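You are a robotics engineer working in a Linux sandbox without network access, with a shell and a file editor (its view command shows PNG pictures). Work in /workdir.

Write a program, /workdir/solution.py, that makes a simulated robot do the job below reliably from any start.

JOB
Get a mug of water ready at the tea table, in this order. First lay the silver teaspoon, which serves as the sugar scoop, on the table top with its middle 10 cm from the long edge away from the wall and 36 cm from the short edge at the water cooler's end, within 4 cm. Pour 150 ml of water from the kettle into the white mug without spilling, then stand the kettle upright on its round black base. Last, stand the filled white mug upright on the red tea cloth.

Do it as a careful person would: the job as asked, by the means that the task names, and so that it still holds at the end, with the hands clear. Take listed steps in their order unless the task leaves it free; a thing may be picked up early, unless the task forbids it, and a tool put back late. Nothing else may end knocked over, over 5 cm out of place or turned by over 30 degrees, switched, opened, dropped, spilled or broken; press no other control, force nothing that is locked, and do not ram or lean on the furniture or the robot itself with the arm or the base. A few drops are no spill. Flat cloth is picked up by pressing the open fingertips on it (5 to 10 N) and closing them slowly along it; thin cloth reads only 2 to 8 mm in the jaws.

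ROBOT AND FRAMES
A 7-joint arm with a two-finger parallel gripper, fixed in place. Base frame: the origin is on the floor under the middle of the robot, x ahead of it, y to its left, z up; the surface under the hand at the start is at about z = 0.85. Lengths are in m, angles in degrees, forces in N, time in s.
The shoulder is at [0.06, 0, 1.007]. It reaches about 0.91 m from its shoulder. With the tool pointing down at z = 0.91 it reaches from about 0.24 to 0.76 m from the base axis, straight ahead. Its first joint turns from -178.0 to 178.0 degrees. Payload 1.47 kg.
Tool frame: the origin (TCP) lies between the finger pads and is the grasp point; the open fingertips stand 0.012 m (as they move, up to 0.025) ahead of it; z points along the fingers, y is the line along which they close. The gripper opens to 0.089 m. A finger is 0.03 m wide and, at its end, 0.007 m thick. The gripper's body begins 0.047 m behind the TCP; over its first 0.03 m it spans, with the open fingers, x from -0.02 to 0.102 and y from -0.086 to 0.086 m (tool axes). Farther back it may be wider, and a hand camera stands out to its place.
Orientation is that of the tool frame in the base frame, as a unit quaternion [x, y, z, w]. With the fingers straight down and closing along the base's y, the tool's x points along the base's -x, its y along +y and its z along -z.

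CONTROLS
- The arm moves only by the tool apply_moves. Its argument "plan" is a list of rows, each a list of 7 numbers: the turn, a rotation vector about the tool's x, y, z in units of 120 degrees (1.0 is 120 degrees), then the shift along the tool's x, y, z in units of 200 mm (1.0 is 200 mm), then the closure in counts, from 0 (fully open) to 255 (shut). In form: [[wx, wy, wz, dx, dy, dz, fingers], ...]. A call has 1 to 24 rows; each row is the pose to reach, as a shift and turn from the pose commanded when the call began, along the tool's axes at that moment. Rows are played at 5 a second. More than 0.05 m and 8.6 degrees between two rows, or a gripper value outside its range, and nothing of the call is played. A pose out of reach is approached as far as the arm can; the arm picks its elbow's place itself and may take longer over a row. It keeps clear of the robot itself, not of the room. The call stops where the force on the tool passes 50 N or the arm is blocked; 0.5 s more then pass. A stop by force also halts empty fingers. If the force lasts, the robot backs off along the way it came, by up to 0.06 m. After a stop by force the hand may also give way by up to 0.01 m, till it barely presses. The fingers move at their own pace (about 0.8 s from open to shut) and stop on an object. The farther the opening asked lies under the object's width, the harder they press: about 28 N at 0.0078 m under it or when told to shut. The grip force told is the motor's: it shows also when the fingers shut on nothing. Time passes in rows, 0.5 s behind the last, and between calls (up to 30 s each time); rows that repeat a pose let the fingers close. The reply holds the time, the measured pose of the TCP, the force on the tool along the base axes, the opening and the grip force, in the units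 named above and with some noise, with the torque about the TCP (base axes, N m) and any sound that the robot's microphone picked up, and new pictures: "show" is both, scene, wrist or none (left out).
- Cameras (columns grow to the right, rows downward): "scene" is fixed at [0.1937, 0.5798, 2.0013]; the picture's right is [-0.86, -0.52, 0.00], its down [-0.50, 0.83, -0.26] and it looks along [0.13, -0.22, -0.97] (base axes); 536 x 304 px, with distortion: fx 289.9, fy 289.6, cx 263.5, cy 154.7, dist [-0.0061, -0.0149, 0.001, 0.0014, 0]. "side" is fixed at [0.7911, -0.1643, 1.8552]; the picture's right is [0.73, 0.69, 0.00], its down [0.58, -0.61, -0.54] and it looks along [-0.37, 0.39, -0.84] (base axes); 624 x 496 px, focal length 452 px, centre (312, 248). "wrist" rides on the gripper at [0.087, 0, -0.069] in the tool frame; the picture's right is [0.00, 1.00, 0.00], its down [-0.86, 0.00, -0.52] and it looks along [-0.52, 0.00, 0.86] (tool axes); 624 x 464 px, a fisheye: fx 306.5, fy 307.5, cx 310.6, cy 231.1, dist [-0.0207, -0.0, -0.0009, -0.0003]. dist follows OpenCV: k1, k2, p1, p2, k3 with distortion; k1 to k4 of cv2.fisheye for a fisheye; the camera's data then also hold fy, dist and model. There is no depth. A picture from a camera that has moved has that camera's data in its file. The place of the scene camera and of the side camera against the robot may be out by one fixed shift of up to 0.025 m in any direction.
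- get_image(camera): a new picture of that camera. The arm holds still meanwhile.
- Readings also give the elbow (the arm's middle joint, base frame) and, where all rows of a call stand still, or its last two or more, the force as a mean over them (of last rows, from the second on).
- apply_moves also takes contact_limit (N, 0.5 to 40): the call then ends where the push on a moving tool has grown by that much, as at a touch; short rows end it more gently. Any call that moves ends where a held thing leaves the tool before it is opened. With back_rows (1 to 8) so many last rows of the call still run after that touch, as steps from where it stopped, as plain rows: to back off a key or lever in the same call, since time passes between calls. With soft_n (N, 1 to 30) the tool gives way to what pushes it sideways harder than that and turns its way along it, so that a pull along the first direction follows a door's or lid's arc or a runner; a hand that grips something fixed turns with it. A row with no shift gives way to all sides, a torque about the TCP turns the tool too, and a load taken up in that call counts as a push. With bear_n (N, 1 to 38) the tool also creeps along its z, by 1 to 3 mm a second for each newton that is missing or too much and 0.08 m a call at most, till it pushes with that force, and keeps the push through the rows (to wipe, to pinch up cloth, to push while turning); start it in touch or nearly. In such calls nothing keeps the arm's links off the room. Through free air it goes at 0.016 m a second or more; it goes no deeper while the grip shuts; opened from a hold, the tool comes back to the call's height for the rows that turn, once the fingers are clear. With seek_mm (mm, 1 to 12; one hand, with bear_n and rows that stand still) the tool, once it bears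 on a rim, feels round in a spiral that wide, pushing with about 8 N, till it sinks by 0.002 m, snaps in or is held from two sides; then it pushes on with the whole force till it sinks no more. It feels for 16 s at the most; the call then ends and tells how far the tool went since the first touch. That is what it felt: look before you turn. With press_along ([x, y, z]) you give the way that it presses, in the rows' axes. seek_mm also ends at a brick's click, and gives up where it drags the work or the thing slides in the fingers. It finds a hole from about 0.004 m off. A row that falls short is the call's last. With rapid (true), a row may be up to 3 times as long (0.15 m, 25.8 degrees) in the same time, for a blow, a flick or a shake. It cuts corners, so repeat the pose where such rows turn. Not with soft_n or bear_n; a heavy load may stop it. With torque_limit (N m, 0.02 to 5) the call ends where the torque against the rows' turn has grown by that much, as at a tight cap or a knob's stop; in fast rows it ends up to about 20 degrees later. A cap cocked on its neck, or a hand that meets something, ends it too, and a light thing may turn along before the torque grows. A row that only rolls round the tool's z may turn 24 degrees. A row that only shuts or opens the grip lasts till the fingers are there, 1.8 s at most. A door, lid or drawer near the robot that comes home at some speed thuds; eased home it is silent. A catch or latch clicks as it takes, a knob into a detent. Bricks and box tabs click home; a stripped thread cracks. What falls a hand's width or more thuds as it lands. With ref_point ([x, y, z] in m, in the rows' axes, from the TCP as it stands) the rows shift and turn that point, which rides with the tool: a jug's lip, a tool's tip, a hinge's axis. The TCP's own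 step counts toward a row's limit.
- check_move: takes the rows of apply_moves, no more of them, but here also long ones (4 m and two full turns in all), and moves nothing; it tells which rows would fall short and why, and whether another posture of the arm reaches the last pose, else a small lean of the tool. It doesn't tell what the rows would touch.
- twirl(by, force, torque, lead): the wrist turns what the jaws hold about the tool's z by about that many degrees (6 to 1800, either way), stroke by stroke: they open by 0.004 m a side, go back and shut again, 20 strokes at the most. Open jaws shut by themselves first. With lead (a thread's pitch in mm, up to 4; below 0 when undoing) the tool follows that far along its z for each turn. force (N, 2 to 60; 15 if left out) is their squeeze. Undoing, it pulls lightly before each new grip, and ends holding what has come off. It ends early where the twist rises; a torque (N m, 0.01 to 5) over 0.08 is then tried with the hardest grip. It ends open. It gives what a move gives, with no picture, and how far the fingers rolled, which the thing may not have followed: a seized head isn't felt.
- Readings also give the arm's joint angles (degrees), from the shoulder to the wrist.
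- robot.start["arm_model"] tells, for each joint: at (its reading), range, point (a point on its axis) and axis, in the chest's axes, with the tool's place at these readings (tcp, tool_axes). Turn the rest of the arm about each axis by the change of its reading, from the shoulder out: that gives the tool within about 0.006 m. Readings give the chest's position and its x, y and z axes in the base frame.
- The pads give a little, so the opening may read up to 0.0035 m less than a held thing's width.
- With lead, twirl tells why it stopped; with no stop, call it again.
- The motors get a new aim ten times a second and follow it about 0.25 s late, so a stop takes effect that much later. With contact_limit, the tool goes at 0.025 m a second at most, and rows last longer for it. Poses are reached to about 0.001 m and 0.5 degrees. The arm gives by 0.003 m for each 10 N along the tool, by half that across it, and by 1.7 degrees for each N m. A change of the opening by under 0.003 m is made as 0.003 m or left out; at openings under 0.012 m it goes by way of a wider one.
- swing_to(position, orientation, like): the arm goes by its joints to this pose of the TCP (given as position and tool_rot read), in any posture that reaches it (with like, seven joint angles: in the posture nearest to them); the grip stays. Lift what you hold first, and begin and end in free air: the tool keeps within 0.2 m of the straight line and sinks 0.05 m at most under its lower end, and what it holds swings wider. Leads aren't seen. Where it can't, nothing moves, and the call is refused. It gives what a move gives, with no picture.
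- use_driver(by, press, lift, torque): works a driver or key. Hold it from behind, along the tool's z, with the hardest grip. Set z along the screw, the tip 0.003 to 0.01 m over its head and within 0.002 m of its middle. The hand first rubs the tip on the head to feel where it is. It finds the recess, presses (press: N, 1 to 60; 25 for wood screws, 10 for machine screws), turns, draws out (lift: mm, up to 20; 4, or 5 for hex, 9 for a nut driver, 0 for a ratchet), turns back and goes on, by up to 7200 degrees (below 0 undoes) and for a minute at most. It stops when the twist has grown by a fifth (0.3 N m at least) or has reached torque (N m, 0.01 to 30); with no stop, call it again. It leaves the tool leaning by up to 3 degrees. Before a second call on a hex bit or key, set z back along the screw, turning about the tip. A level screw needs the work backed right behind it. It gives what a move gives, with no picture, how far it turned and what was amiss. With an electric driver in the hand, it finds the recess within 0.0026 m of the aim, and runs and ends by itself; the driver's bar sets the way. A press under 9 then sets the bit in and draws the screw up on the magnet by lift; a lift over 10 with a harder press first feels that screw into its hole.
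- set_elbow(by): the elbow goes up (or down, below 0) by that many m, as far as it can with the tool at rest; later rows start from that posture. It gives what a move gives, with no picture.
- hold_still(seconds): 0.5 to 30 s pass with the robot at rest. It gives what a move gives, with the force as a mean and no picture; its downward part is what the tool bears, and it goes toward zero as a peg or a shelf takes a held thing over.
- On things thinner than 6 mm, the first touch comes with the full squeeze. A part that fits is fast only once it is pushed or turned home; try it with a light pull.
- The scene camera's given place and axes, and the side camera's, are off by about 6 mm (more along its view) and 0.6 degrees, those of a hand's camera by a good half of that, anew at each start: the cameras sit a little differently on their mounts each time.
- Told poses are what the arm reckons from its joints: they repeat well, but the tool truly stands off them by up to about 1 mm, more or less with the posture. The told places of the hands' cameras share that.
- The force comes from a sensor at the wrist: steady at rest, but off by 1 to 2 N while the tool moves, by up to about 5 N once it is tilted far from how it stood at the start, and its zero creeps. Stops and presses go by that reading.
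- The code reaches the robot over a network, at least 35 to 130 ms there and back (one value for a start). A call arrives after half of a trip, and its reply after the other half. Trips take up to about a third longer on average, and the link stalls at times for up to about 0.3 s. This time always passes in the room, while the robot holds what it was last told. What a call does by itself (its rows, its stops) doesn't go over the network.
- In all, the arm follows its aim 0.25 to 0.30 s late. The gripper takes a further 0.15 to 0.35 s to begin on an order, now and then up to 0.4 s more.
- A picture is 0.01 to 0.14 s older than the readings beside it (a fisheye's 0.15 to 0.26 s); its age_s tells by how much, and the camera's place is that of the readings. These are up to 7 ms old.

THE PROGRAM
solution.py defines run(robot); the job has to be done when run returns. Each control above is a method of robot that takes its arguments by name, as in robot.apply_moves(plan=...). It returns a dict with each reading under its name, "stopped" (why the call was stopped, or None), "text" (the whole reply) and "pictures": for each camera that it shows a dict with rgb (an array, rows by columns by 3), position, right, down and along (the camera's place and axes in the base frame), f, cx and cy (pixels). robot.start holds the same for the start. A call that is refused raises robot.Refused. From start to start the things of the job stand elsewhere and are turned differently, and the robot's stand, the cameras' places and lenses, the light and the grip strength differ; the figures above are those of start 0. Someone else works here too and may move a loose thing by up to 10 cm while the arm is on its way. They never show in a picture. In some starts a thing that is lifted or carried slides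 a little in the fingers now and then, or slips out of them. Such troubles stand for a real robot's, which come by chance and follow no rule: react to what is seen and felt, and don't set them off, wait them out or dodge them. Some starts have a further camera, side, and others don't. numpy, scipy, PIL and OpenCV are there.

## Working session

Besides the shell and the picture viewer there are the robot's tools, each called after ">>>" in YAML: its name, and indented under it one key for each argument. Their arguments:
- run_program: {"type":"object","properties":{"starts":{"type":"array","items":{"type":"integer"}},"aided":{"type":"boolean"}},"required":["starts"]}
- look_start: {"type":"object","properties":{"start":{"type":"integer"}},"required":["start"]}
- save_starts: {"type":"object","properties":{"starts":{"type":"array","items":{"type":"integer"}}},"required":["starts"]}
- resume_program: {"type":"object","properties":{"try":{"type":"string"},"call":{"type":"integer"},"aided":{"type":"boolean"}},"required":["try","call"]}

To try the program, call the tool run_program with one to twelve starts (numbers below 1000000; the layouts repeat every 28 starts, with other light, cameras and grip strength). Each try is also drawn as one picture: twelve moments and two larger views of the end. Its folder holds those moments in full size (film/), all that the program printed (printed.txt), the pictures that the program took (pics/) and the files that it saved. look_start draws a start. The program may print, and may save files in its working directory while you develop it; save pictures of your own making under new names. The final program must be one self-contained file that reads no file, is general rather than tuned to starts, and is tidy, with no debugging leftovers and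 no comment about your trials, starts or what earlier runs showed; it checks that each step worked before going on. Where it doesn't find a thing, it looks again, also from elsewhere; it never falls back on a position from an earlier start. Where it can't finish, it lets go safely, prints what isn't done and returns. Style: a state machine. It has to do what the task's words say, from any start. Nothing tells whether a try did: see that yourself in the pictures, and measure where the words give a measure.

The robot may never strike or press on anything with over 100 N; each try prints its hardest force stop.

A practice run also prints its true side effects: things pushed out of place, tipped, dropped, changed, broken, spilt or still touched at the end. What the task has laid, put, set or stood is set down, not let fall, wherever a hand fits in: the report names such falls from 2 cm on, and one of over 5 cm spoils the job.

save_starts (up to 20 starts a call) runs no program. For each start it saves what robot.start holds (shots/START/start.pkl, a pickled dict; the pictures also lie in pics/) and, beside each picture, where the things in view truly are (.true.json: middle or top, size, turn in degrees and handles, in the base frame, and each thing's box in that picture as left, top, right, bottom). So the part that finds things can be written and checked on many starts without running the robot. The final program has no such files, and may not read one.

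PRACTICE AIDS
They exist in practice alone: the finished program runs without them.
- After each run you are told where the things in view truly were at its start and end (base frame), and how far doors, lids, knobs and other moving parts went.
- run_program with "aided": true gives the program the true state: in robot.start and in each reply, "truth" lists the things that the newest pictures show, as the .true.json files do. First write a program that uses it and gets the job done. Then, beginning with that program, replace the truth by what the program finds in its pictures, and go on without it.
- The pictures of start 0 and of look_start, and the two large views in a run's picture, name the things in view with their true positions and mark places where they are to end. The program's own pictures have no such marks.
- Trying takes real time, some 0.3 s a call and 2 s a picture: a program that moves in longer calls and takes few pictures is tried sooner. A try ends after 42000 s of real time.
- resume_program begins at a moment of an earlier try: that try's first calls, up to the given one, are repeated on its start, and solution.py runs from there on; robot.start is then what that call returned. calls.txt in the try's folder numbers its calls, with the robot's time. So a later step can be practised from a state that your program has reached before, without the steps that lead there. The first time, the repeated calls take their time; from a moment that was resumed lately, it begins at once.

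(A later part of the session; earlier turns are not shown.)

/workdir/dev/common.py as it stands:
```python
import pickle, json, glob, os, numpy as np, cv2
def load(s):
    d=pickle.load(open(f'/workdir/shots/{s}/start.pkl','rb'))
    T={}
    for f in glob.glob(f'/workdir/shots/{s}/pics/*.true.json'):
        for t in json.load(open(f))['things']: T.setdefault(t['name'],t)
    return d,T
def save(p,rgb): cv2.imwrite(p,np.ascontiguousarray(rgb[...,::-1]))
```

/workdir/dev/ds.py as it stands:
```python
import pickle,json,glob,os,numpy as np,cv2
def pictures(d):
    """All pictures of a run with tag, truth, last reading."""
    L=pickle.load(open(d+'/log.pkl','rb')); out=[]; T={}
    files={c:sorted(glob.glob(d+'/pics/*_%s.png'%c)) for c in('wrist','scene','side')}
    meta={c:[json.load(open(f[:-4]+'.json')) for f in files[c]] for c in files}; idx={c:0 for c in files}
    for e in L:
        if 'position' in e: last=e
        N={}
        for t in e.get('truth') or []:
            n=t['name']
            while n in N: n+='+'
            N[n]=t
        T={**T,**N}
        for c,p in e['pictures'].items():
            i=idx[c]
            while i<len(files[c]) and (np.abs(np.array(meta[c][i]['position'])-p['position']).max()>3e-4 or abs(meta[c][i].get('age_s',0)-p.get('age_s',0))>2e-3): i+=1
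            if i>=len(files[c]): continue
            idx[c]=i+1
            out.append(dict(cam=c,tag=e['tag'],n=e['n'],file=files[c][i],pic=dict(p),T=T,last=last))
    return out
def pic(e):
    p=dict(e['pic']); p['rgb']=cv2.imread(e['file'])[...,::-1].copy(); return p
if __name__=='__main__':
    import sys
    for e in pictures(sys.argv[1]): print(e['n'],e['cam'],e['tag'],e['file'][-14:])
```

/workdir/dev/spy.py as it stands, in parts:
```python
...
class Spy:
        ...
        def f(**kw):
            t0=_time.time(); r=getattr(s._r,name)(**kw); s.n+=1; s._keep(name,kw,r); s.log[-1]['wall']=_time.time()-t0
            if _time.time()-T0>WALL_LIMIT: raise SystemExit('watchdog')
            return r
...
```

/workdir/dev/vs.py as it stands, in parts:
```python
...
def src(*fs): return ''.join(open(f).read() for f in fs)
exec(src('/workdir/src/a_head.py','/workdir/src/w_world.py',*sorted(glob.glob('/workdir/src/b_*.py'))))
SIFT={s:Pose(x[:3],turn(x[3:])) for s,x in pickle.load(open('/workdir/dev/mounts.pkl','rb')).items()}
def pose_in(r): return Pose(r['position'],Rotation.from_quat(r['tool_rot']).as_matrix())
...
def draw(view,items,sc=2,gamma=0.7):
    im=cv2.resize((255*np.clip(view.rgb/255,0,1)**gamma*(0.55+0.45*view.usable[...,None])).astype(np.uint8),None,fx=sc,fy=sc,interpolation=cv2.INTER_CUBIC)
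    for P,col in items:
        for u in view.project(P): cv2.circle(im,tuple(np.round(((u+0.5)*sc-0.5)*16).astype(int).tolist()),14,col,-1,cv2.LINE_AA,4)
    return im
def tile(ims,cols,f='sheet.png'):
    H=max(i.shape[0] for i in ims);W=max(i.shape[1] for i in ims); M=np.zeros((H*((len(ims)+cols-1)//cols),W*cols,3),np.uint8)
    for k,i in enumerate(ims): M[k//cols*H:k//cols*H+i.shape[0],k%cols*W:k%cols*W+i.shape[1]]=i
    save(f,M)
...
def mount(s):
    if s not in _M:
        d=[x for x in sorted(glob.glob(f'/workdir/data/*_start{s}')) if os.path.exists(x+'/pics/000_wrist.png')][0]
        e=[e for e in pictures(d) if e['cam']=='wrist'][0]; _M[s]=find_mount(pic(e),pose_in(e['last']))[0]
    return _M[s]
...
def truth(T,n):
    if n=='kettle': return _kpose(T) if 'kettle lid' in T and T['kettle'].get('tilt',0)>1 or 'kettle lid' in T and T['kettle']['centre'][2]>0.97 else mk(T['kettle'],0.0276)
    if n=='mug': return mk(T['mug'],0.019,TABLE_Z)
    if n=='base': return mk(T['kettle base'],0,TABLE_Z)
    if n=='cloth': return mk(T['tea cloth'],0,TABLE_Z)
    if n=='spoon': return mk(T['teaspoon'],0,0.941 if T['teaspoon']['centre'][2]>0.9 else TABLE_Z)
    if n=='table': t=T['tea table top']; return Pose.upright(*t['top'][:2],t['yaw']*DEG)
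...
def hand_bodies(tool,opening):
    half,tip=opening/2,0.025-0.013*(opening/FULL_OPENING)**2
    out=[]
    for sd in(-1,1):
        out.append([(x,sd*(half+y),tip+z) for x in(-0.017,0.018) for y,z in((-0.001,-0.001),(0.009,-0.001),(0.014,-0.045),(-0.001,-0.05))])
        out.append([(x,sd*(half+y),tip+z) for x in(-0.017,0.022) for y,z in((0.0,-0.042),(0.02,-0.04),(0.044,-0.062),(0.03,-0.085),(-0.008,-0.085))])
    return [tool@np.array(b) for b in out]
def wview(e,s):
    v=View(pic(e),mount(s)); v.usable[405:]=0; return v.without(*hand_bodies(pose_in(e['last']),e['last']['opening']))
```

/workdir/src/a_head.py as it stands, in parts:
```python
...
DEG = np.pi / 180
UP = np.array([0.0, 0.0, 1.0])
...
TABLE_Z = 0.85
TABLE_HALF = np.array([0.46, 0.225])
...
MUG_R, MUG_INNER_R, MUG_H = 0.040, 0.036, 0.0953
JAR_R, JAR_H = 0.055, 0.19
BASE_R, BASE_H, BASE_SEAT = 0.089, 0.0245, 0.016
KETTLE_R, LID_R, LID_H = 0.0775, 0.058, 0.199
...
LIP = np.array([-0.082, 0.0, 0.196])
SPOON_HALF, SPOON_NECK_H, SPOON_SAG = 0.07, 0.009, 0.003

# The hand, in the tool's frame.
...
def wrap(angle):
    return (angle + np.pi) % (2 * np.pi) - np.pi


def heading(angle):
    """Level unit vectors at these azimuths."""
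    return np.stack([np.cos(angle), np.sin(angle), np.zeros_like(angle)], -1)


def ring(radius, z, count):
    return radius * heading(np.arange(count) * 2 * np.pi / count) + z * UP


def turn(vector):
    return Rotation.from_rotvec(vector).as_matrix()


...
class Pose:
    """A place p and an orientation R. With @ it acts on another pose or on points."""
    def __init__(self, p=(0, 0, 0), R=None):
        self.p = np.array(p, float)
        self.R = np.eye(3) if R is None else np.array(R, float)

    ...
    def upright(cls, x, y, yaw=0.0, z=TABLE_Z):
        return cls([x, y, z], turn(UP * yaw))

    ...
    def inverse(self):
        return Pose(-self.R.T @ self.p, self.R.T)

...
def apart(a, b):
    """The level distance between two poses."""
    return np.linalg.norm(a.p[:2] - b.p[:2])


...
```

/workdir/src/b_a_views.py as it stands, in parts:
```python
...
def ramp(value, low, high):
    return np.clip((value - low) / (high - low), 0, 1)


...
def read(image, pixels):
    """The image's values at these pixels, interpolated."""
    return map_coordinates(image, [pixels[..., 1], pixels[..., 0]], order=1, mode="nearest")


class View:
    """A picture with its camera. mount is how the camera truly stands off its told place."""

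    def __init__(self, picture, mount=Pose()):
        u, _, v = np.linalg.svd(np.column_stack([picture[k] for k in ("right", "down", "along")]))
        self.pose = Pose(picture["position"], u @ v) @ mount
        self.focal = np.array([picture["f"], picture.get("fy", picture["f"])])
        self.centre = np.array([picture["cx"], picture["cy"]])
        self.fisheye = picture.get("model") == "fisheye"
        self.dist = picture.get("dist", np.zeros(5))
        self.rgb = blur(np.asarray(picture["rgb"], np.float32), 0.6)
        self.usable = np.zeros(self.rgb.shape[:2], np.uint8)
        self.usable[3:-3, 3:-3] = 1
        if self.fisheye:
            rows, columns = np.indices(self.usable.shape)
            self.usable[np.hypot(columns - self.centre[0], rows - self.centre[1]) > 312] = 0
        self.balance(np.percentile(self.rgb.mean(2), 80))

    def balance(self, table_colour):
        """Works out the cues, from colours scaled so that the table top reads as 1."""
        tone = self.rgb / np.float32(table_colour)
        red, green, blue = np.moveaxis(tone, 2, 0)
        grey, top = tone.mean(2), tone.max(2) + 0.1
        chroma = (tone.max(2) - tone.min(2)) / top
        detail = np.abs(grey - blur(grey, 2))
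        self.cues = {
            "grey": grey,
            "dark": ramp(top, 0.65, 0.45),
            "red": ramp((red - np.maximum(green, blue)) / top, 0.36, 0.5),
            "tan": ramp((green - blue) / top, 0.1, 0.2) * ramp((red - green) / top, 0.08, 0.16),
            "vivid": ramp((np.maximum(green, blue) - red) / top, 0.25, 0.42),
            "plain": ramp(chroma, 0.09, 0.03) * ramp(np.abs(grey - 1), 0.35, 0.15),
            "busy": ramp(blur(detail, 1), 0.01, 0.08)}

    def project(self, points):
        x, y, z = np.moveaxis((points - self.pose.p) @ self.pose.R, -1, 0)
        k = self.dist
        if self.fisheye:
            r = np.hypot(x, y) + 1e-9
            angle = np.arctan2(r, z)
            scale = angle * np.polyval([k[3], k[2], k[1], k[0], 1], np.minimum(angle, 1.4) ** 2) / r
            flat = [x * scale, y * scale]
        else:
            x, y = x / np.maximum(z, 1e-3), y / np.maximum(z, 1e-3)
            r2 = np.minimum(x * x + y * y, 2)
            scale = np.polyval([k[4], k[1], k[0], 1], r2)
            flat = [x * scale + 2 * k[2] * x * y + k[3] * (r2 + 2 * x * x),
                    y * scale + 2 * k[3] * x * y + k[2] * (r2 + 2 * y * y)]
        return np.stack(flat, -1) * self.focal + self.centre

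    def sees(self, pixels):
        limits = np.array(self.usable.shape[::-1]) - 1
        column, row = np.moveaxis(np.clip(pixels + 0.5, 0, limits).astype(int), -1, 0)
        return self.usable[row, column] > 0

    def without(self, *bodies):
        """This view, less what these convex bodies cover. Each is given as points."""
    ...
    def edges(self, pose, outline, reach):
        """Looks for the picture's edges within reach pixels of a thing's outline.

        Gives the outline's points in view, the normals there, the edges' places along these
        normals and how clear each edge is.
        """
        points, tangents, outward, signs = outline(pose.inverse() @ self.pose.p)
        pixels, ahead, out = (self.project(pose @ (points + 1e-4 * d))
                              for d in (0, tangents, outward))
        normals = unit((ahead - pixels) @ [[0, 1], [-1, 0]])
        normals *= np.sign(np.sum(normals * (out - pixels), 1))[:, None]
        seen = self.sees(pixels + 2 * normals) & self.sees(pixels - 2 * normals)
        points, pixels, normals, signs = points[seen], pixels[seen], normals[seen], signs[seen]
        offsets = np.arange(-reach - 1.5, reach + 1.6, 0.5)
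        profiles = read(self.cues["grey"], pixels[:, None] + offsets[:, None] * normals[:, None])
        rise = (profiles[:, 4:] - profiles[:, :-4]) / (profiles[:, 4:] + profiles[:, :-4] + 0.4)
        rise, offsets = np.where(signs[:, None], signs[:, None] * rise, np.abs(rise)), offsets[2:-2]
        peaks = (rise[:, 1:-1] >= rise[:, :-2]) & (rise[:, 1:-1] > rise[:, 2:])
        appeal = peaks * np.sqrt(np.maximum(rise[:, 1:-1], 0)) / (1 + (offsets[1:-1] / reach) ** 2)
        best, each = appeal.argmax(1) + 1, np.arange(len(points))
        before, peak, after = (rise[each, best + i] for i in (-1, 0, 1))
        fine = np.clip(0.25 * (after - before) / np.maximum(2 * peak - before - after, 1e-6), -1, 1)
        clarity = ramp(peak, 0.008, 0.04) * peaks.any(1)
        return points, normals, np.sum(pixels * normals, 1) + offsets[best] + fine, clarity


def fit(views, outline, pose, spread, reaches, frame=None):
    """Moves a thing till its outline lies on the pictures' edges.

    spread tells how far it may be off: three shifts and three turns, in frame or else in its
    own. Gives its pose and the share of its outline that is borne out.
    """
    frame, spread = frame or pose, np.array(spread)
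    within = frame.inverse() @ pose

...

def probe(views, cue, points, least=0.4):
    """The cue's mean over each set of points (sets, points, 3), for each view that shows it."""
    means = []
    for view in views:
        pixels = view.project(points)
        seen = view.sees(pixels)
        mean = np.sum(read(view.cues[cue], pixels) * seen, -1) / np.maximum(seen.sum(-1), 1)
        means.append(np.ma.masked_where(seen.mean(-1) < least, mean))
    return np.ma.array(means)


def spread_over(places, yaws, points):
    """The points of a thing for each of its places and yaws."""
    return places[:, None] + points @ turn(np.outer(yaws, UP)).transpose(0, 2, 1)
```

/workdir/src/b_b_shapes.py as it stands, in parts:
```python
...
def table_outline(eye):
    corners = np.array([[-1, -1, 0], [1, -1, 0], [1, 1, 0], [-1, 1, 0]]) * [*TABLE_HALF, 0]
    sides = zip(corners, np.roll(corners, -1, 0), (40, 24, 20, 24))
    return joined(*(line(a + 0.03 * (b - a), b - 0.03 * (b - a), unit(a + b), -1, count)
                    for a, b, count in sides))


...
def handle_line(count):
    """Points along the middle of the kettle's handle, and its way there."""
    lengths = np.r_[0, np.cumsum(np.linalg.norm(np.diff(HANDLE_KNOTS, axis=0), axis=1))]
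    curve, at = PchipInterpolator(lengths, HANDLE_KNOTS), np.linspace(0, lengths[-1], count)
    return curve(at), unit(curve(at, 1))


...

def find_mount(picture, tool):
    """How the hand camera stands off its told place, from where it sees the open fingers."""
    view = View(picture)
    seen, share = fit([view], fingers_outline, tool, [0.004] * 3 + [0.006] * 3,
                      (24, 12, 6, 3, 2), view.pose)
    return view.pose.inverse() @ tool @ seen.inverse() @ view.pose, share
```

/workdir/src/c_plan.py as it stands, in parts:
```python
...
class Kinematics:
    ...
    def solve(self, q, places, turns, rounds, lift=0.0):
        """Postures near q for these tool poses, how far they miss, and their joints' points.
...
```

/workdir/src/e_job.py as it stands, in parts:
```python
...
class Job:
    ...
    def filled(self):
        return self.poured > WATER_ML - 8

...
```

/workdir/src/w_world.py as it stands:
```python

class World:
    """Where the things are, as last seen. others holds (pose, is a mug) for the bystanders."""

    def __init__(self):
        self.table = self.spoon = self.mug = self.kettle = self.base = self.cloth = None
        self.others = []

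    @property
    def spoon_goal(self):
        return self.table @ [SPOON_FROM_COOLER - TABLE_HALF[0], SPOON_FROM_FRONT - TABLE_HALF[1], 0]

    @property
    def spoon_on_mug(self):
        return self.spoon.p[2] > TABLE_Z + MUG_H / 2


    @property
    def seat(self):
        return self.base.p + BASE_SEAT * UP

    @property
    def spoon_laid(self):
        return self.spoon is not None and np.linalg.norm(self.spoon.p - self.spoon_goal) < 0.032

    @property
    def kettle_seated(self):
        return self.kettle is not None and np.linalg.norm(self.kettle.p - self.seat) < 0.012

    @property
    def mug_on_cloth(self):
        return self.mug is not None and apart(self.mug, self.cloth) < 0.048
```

```bash
cd /workdir; python3 - <<'E'
s=open('src/b_a_views.py').read()
a=s.index("def fit(views"); b=s.index("def probe(")
s=s[:a]+'''Guess = namedtuple("Guess", "views outline pose spread pivot", defaults=(None,))
Sighting = namedtuple("Sighting", "pose share")
FIXED = np.zeros(6)


def nudge(x):
    return Pose(x[:3], turn(x[3:]))


def fit_together(guesses, reaches, camera_spread=FIXED):
    """Moves things, and the camera on its mount, till their outlines lie on the pictures' edges.

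    A spread tells how far something may be off: three shifts and three turns, about its pivot
    or else its origin. Gives for each thing its pose and the share of its outline that is borne
    out, and then the camera's correction.
    """
    spreads = np.array([guess.spread for guess in guesses] + [camera_spread], float)
    free = spreads > 0

    def poses(x):
        steps = np.zeros_like(spreads)
        steps[free] = x * spreads[free]
        pivots = [guess.pivot or Pose() for guess in guesses]
        return [guess.pose @ pivot @ nudge(step) @ pivot.inverse()
                for guess, pivot, step in zip(guesses, pivots, steps)], nudge(steps[-1])

    def misses(x):
        things, camera = poses(x)
        return np.concatenate([
            np.sum(view.remounted(camera).project(things[i] @ points) * normals, 1) - places
            for i, view, (points, normals, places, _) in found])

    x = np.zeros(free.sum())
    for reach in reaches:
        things, camera = poses(x)
        found = [(i, view, view.remounted(camera).edges(things[i], guess.outline, reach))
                 for i, guess in enumerate(guesses) for view in guess.views]
        clarity = np.concatenate([edges[3] for _, _, edges in found])
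        for _ in range(3):
            miss = misses(x)
            slopes = np.array([(misses(x + 0.01 * step) - miss) / 0.01 for step in np.eye(len(x))])
            weighted = slopes * clarity / (1 + (3 * miss / reach) ** 2) ** 2
            x = x - np.linalg.solve(weighted @ slopes.T + 4 * np.eye(len(x)), weighted @ miss + 4 * x)
    owner = np.concatenate([np.full(len(edges[3]), i) for i, _, edges in found])
    borne_out = (np.abs(misses(x)) < 1.5) & (clarity > 0.2)
    things, camera = poses(x)
    return [Sighting(pose, borne_out[owner == i].sum() / max((owner == i).sum(), 20))
            for i, pose in enumerate(things)], camera


def best_fit(views, outline, poses, spread, reaches, pivot=None):
    """The sighting that is borne out best, of those that begin at these poses."""
    sightings = [fit_together([Guess(views, outline, pose, spread, pivot)], reaches)[0][0]
                 for pose in poses]
    return max(sightings, key=lambda sighting: sighting.share)


'''+s[b:]
s=s.replace('''            "plain": ramp(chroma, 0.09, 0.03) * ramp(np.abs(grey - 1), 0.35, 0.15),
''','''            "white": ramp((blue - green) / top, 0.01, 0.05) * ramp(grey, 0.25, 0.45),
''').replace("        chroma = (tone.max(2) - tone.min(2)) / top\n","")
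s=s.replace('''    def project(self, points):''','''    def remounted(self, correction):
        view = copy.copy(self)
        view.pose = self.pose @ correction
        return view

    def project(self, points):''')
s=s.replace("def __init__(self, picture, mount=Pose()):","def __init__(self, picture):").replace("u @ v) @ mount","u @ v)").replace('"""A picture with its camera. mount is how the camera truly stands off its told place."""','"""A picture with its camera."""')
s=s.replace("clarity = ramp(peak, 0.008, 0.04) * peaks.any(1)","clarity = ramp(peak, 0.008, 0.04) * peaks.any(1)")
open('src/b_a_views.py','w').write(s)
s=open('src/b_b_shapes.py').read()
s=s[:s.index("\n\ndef find_mount")]
open('src/b_b_shapes.py','w').write(s)
E
cat > src/b_c_find.py <<'E'


# ---------------------------------------------------------------------------------------------
# Finding things: a coarse search by colour, then a fit of the outline at the likeliest places
# ---------------------------------------------------------------------------------------------

SLIDE = np.array([0.015, 0.015, 0, 0, 0, 0])
SLIDE_AND_TURN = SLIDE + [0, 0, 0, 0, 0, 10 * DEG]
ALL_YAWS = np.arange(0, 360, 5) * DEG


def grid(half_x, half_y, step):
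    xs, ys = (step * np.arange(-(half // step), half // step + 1) for half in (half_x, half_y))
    return np.array(list(itertools.product(xs, ys, [0])))


def disc(radius, z):
    return np.vstack([ring(radius, z, 12), ring(radius / 2, z, 6), z * UP])


def drum(radius, top_radius, height):
    return np.vstack([ring(radius, 0, 20), ring(top_radius, height, 20)])


def peaks(scores, places, count, gap):
    """The indices of the highest scores whose places lie at least gap apart."""
    scores, found = np.ma.filled(scores, -1.0).copy(), []
    for _ in range(count):
        found.append(int(np.argmax(scores)))
        scores[np.linalg.norm(places - places[found[-1]], axis=1) < gap] = -2
    return found


def likely_places(views, cue, places, points, count):
    scores = probe(views, cue, places[:, None] + points)
    return places[peaks(scores.mean(0) + scores.min(0), places, count, 0.06)]


def likely_turns(views, cue, place, points, count):
    scores = probe(views, cue, spread_over(place[None], ALL_YAWS, points)).mean(0)
    return [Pose(place, turn(UP * ALL_YAWS[i])) for i in peaks(scores, heading(ALL_YAWS), count, 0.4)]


def find_table(views):
    """The table: a rectangle ahead of the robot that is brighter than what lies round it."""
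    edge, _, outward, _ = (column[::2] for column in table_outline(None))
    poses, scores = [], []
    for yaw in np.arange(-120, 31, 3) * DEG:
        places = Pose.upright(0, 0, yaw) @ (grid(0.25, 0.15, 0.025) + [0, 0.58, 0])
        inside, outside = (spread_over(places, [yaw], edge + d * outward) for d in (-0.02, 0.02))
        score = 0
        for view in views:
            a, b = view.project(inside), view.project(outside)
            contrast = np.log((read(view.cues["grey"], a) + 0.1) / (read(view.cues["grey"], b) + 0.1))
            score += np.mean(np.clip(contrast, -0.25, 0.25) * view.sees(a) * view.sees(b), 1)
        poses.append(Pose(places[np.argmax(score)], turn(UP * yaw)))
        scores.append(score.max())
    likeliest = [poses[i] for i in np.argsort(scores)[-3:]]
    return best_fit(views, table_outline, likeliest, 2 * SLIDE_AND_TURN, (12, 8, 4, 3))


def find_kettle(views, places):
    """The kettle, by its dark lid and handle. It may stand on the table or on its base."""
    poses = [pose for place in likely_places(views, "dark", places, disc(0.052, LID_H), 3)
             for pose in likely_turns(views, "dark", place, handle_line(24)[0], 2)]
    spread = SLIDE_AND_TURN + [0, 0, 0.015, 0, 0, 0]
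    rough = best_fit(views, kettle_outline, poses, spread, (12, 8, 4))
    poses = [rough.pose] + likely_turns(views, "dark", rough.pose.p, handle_line(24)[0], 2)
    return best_fit(views, kettle_outline, poses, spread, (8, 4, 2))


def find_base(views, places):
    spots = likely_places(views, "dark", places, disc(BASE_R - 0.006, BASE_SEAT), 2)
    return best_fit(views, base_outline, map(Pose, spots), SLIDE, (10, 5, 2))


def find_mug(views, places, colour):
    """A mug, by its colour and its rim."""
    wall = np.vstack([ring(MUG_R - 0.004, z, 10) for z in (0.01, 0.04)])
    spots = likely_places(views, colour, places, wall, 3)
    pose, share = best_fit(views, mug_outline, map(Pose, spots), SLIDE, (12, 6, 3, 2))
    handle = np.array([(0.055, 0, 0.082), (0.066, 0, 0.075), (0.072, 0, 0.06), (0.066, 0, 0.04)])
    return Sighting(likely_turns(views, colour, pose.p, handle, 1)[0], share)


def find_jar(views, places):
    """The sugar jar, by its wooden lid."""
    lid = probe(views, "tan", places[:, None] + disc(JAR_R - 0.008, JAR_H)).mean(0)
    around = probe(views, "tan", places[:, None] + ring(JAR_R + 0.008, JAR_H, 16)).mean(0)
    (best,) = peaks(lid - around, places, 1, 0)
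    return Sighting(Pose(places[best]), np.ma.filled(lid - around, 0)[best])


def find_cloth(views, table):
    """The middle of the red patch on the table, and how much of a cloth it makes."""
    cells = grid(*TABLE_HALF, 0.005)
    red = probe(views, "red", (table @ cells)[:, None]).max(0).filled(0) > 0.5
    if red.sum() < 3:
        return Sighting(table, 0.0)
    (x, y), _, _ = cv2.minAreaRect(np.float32(cells[red, :2]))
    return Sighting(table @ Pose([x, y, 0]), red.sum() * 0.005 ** 2 / CLOTH_AREA)


def find_spoon(views, places, pivot):
    """The spoon, with the point pivot of its own frame at one of these places."""
    points = np.vstack([np.linspace([-0.066, 0, 0.006], [0.025, 0, 0.01], 14),
                        ring(0.009, 0.012, 5) + SPOON_BOWL])
    yaws, middles = np.arange(0, 360, 4) * DEG, []
    turns = turn(np.outer(yaws, UP))
    scores = []
    for R in turns:
        middles.append(places - R @ pivot)
        scores.append(probe(views, "busy", middles[-1][:, None] + points @ R.T).mean(0))
    middles, turns = np.vstack(middles), np.repeat(turns, len(places), 0)
    likeliest = peaks(np.ma.concatenate(scores), np.hstack([middles, 0.05 * turns[:, 0]]), 4, 0.008)
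    poses = [Pose(middles[i], turns[i]) for i in likeliest]
    return best_fit(views, spoon_outline, poses, SLIDE_AND_TURN / 2, (4, 3, 2))
E
python3 - <<'E'
s=open('/workdir/src/a_head.py').read()
s=s.replace("SPOON_HALF, SPOON_NECK_H, SPOON_SAG = 0.07, 0.009, 0.003\n","SPOON_BOWL, SPOON_SAG = np.array([0.0485, 0, 0]), 0.004\nCLOTH_AREA = 0.038\n")
open('/workdir/src/a_head.py','w').write(s)
s=open('/workdir/dev/vs.py').read()
s=s.replace("_M[s]=find_mount(pic(e),pose_in(e['last']))[0]","_M[s]=fit_together([Guess([View(pic(e))],fingers_outline,pose_in(e['last']),FIXED)],(24,12,6,3,2),[0.004]*3+[0.006]*3)[1]")
s=s.replace("View(pic(e),mount(s))","View(pic(e)).remounted(mount(s))")
s+='''
def balance(v,table):
    px=v.project(table@grid(0.44,0.2,0.02)); px=px[v.sees(px)]
    v.balance(np.median([read(v.rgb[...,i],px) for i in range(3)],1)); return v
'''
open('/workdir/dev/vs.py','w').write(s)
E
cd dev; cat > f1.py <<'E'
from vs import *
for s in range(40):
    d,T=load(s); t0=time.time()
    tool=pose_in(d); w=View(d['pictures']['wrist']); (f,),m=fit_together([Guess([w],fingers_outline,tool,FIXED)],(24,12,6,3,2),[0.004]*3+[0.006]*3)
    w=w.remounted(m).without(*hand_bodies(tool,d['opening'])); w.usable[405:]=0
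    t=truth(T,'table'); out=[]
    for V in ([w,View(d['pictures']['scene'])],[w],[View(d['pictures']['scene'])]):
        r=find_table(V); out.append('%s %.1f %.2f'%(np.round((t.inverse()@r.pose).p[:2]*1000),wrap(r.pose.yaw-t.yaw)/DEG,r.share))
    print(s,'%.2f'%f.share,np.round(t.inverse()@[0,0,TABLE_Z],2)[:2],*out,'%.1fs'%(time.time()-t0),sep=' | ')
E
python3 f1.py
```

```text
0 | 0.95 | [-0.1 -0.6] | [22. -3.] -0.1 0.51 | [ 2. -3.] -0.1 0.82 | [21. 18.] -0.2 0.90 | 1.1s
1 | 0.86 | [-0.15 -0.61] | [-2. -3.] -0.3 0.54 | [ 4. -3.] -0.3 0.81 | [-3. 22.] -0.9 0.79 | 0.9s
2 | 0.98 | [-0.1  -0.56] | [ -0. -29.] 0.1 0.74 | [ -0. -12.] -0.1 0.80 | [ -1. -29.] 0.1 0.96 | 1.1s
3 | 0.97 | [-0.1  -0.66] | [19. -5.] 0.2 0.75 | [   2. -167.] 2.0 0.49 | [19. -6.] 0.4 0.90 | 0.8s
4 | 0.99 | [-0.1 -0.6] | [ 2. -0.] -0.0 0.45 | [113.  -1.] -0.1 0.66 | [-8. 18.] -1.0 0.62 | 1.1s
5 | 0.99 | [-0.1 -0.6] | [ 6. -8.] 0.0 0.49 | [-3. -8.] 0.0 0.83 | [ 8. 16.] 0.1 0.91 | 1.0s
6 | 0.87 | [-0.1  -0.66] | [-2. -8.] -0.1 0.43 | [-2. -8.] -0.1 0.83 | [15. 14.] 0.4 0.94 | 1.1s
7 | 0.99 | [-0.15 -0.65] | [-4. 18.] 0.7 0.64 | [-4. -7.] 0.4 0.79 | [-4. 18.] 0.7 0.88 | 1.0s
8 | 0.98 | [-0.1  -0.56] | [-1. -9.] -0.0 0.73 | [-2. -9.] -0.0 0.90 | [ 18. -11.] -0.0 0.77 | 1.1s
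9 | 0.99 | [-0.1 -0.6] | [ 7. -5.] 0.4 0.56 | [ 1. -0.] -0.1 0.87 | [ 9. -7.] -0.1 0.83 | 1.8s
10 | 0.80 | [-0.05 -0.61] | [ 2. -9.] -0.3 0.62 | [-0. -9.] -0.1 0.79 | [ 13. -13.] 0.5 0.95 | 1.3s
11 | 0.97 | [-0.05 -0.61] | [16. -8.] 1.1 0.46 | [ 2. -2.] 0.1 0.81 | [ 15. -13.] 0.2 0.73 | 0.7s
12 | 0.99 | [-0.1 -0.6] | [ 6. -0.] -0.1 0.79 | [  3. -11.] -0.2 0.85 | [9. 2.] 0.2 0.71 | 0.8s
13 | 0.98 | [-0.1  -0.56] | [-1. -1.] -0.0 0.54 | [ 0. -1.] -0.0 0.78 | [ -4. -21.] -0.2 0.78 | 0.8s
14 | 0.95 | [-0.1 -0.6] | [  2. -23.] -0.2 0.67 | [ 3. -2.] 0.1 0.81 | [ -0. -23.] -0.2 0.88 | 0.8s
15 | 0.97 | [-0.05 -0.61] | [ 4. -0.] 0.2 0.72 | [-1. -0.] 0.1 0.85 | [16.  1.] 0.2 0.64 | 0.9s
16 | 0.88 | [-0.15 -0.65] | [-154.    4.] 1.2 0.38 | [ 156. -138.] -8.2 0.28 | [40.  9.] 0.3 0.83 | 1.1s
17 | 0.88 | [-0.15 -0.61] | [ -1. -23.] 0.3 0.60 | [-0. -5.] 0.0 0.82 | [  8. -23.] 0.4 0.94 | 0.9s
18 | 0.97 | [-0.1  -0.56] | [-3. -9.] 0.7 0.51 | [ 0. -3.] -0.2 0.89 | [ -9. -12.] -0.2 0.88 | 1.3s
19 | 0.99 | [-0.1 -0.6] | [  5. -15.] -0.1 0.57 | [ 0. -5.] -0.1 0.82 | [  8. -15.] -0.1 0.93 | 0.8s
20 | 0.96 | [-0.15 -0.61] | [ 5. -5.] -0.2 0.61 | [ 1. -5.] -0.1 0.82 | [9. 1.] 0.5 0.64 | 0.7s
21 | 0.99 | [-0.15 -0.65] | [-4. 30.] -0.0 0.70 | [ -3. -12.] -0.1 0.91 | [-6. 30.] -0.0 0.91 | 0.7s
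22 | 1.00 | [-0.1  -0.65] | [-1. -5.] -0.8 0.81 | [ -2. -13.] 0.0 0.82 | [-0. -4.] -0.5 0.93 | 0.7s
23 | 0.98 | [-0.1 -0.6] | [ 5. -6.] 0.2 0.79 | [-2. -6.] 0.2 0.87 | [ 5. -4.] -0.2 0.95 | 0.7s
24 | 0.98 | [-0.1 -0.6] | [ 1. 14.] 0.1 0.54 | [  1. -10.] -0.1 0.90 | [-15.  14.] 0.2 0.93 | 0.7s
25 | 0.95 | [-0.15 -0.61] | [-1. 13.] 0.0 0.67 | [ -3. -10.] -0.1 0.88 | [ 1. 13.] 0.0 0.91 | 0.8s
26 | 0.99 | [-0.05 -0.61] | [ 2. 17.] -0.3 0.70 | [ 1. -8.] -0.2 0.91 | [ 4. 17.] -0.3 0.91 | 0.8s
27 | 0.99 | [-0.05 -0.61] | [  9. -13.] -0.1 0.77 | [  2. -13.] -0.1 0.89 | [ 10. -14.] -0.1 0.93 | 1.2s
28 | 1.00 | [-0.1 -0.6] | [ 16. -13.] -0.5 0.64 | [  5. -14.] -0.3 0.84 | [16. -8.] -0.1 0.94 | 1.3s
29 | 0.98 | [-0.15 -0.61] | [-12.  -3.] 0.2 0.80 | [-1. -3.] 0.1 0.85 | [-14.   0.] 0.5 0.90 | 1.2s
30 | 0.95 | [-0.1  -0.56] | [ 5. -3.] 0.0 0.61 | [ 4. -8.] -0.3 0.79 | [16. -2.] -0.1 0.97 | 1.2s
31 | 0.89 | [-0.1  -0.66] | [ -7. -22.] 0.1 0.59 | [-6. -8.] 0.3 0.83 | [ -7. -23.] 0.4 0.64 | 1.2s
32 | 1.00 | [-0.1 -0.6] | [-2. 14.] 0.3 0.48 | [ -1. -12.] -0.1 0.92 | [ 5. 15.] 0.4 0.70 | 1.2s
33 | 0.97 | [-0.1  -0.61] | [-1. -0.] -0.3 0.75 | [ -2. -12.] 0.0 0.84 | [-5.  1.] -0.4 0.91 | 1.2s
34 | 0.98 | [-0.1  -0.66] | [-1.  3.] 1.1 0.38 | [ 3. -5.] -0.1 0.70 | [-8. 13.] -0.4 0.85 | 1.1s
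35 | 0.86 | [-0.15 -0.65] | [15. -7.] -0.1 0.62 | [ 3. -8.] -0.1 0.85 | [15. -3.] 0.2 0.91 | 1.2s
36 | 0.95 | [-0.1  -0.56] | [ 3. -2.] -0.0 0.52 | [ 2. -2.] -0.0 0.79 | [11.  5.] -0.4 0.77 | 1.2s
37 | 0.95 | [-0.1 -0.6] | [-8. -3.] -0.7 0.72 | [-3. -6.] -0.2 0.88 | [-9. -1.] -0.4 0.86 | 1.2s
38 | 0.96 | [-0.05 -0.61] | [ 1. -3.] -0.1 0.77 | [ 2. -3.] -0.2 0.85 | [-14.  -5.] 0.5 0.77 | 1.2s
39 | 0.99 | [-0.05 -0.61] | [ 4. -4.] 0.3 0.72 | [  2. -13.] -0.1 0.82 | [ 5. -5.] 0.3 0.84 | 1.2s
```

```bash
cd /workdir/dev; cat > s5.py <<'E'
from vs import *
ims=[]
for s in (16,3,4):
    d,T=load(s); t=truth(T,'table')
    for c in('wrist','scene'):
        v=View(d['pictures'][c]); ims.append(draw(v,[(t@table_outline(None)[0],(255,0,0))],1))
tile(ims[::2]+ims[1::2],3)
E
python3 s5.py
```

```text
(no output)
```

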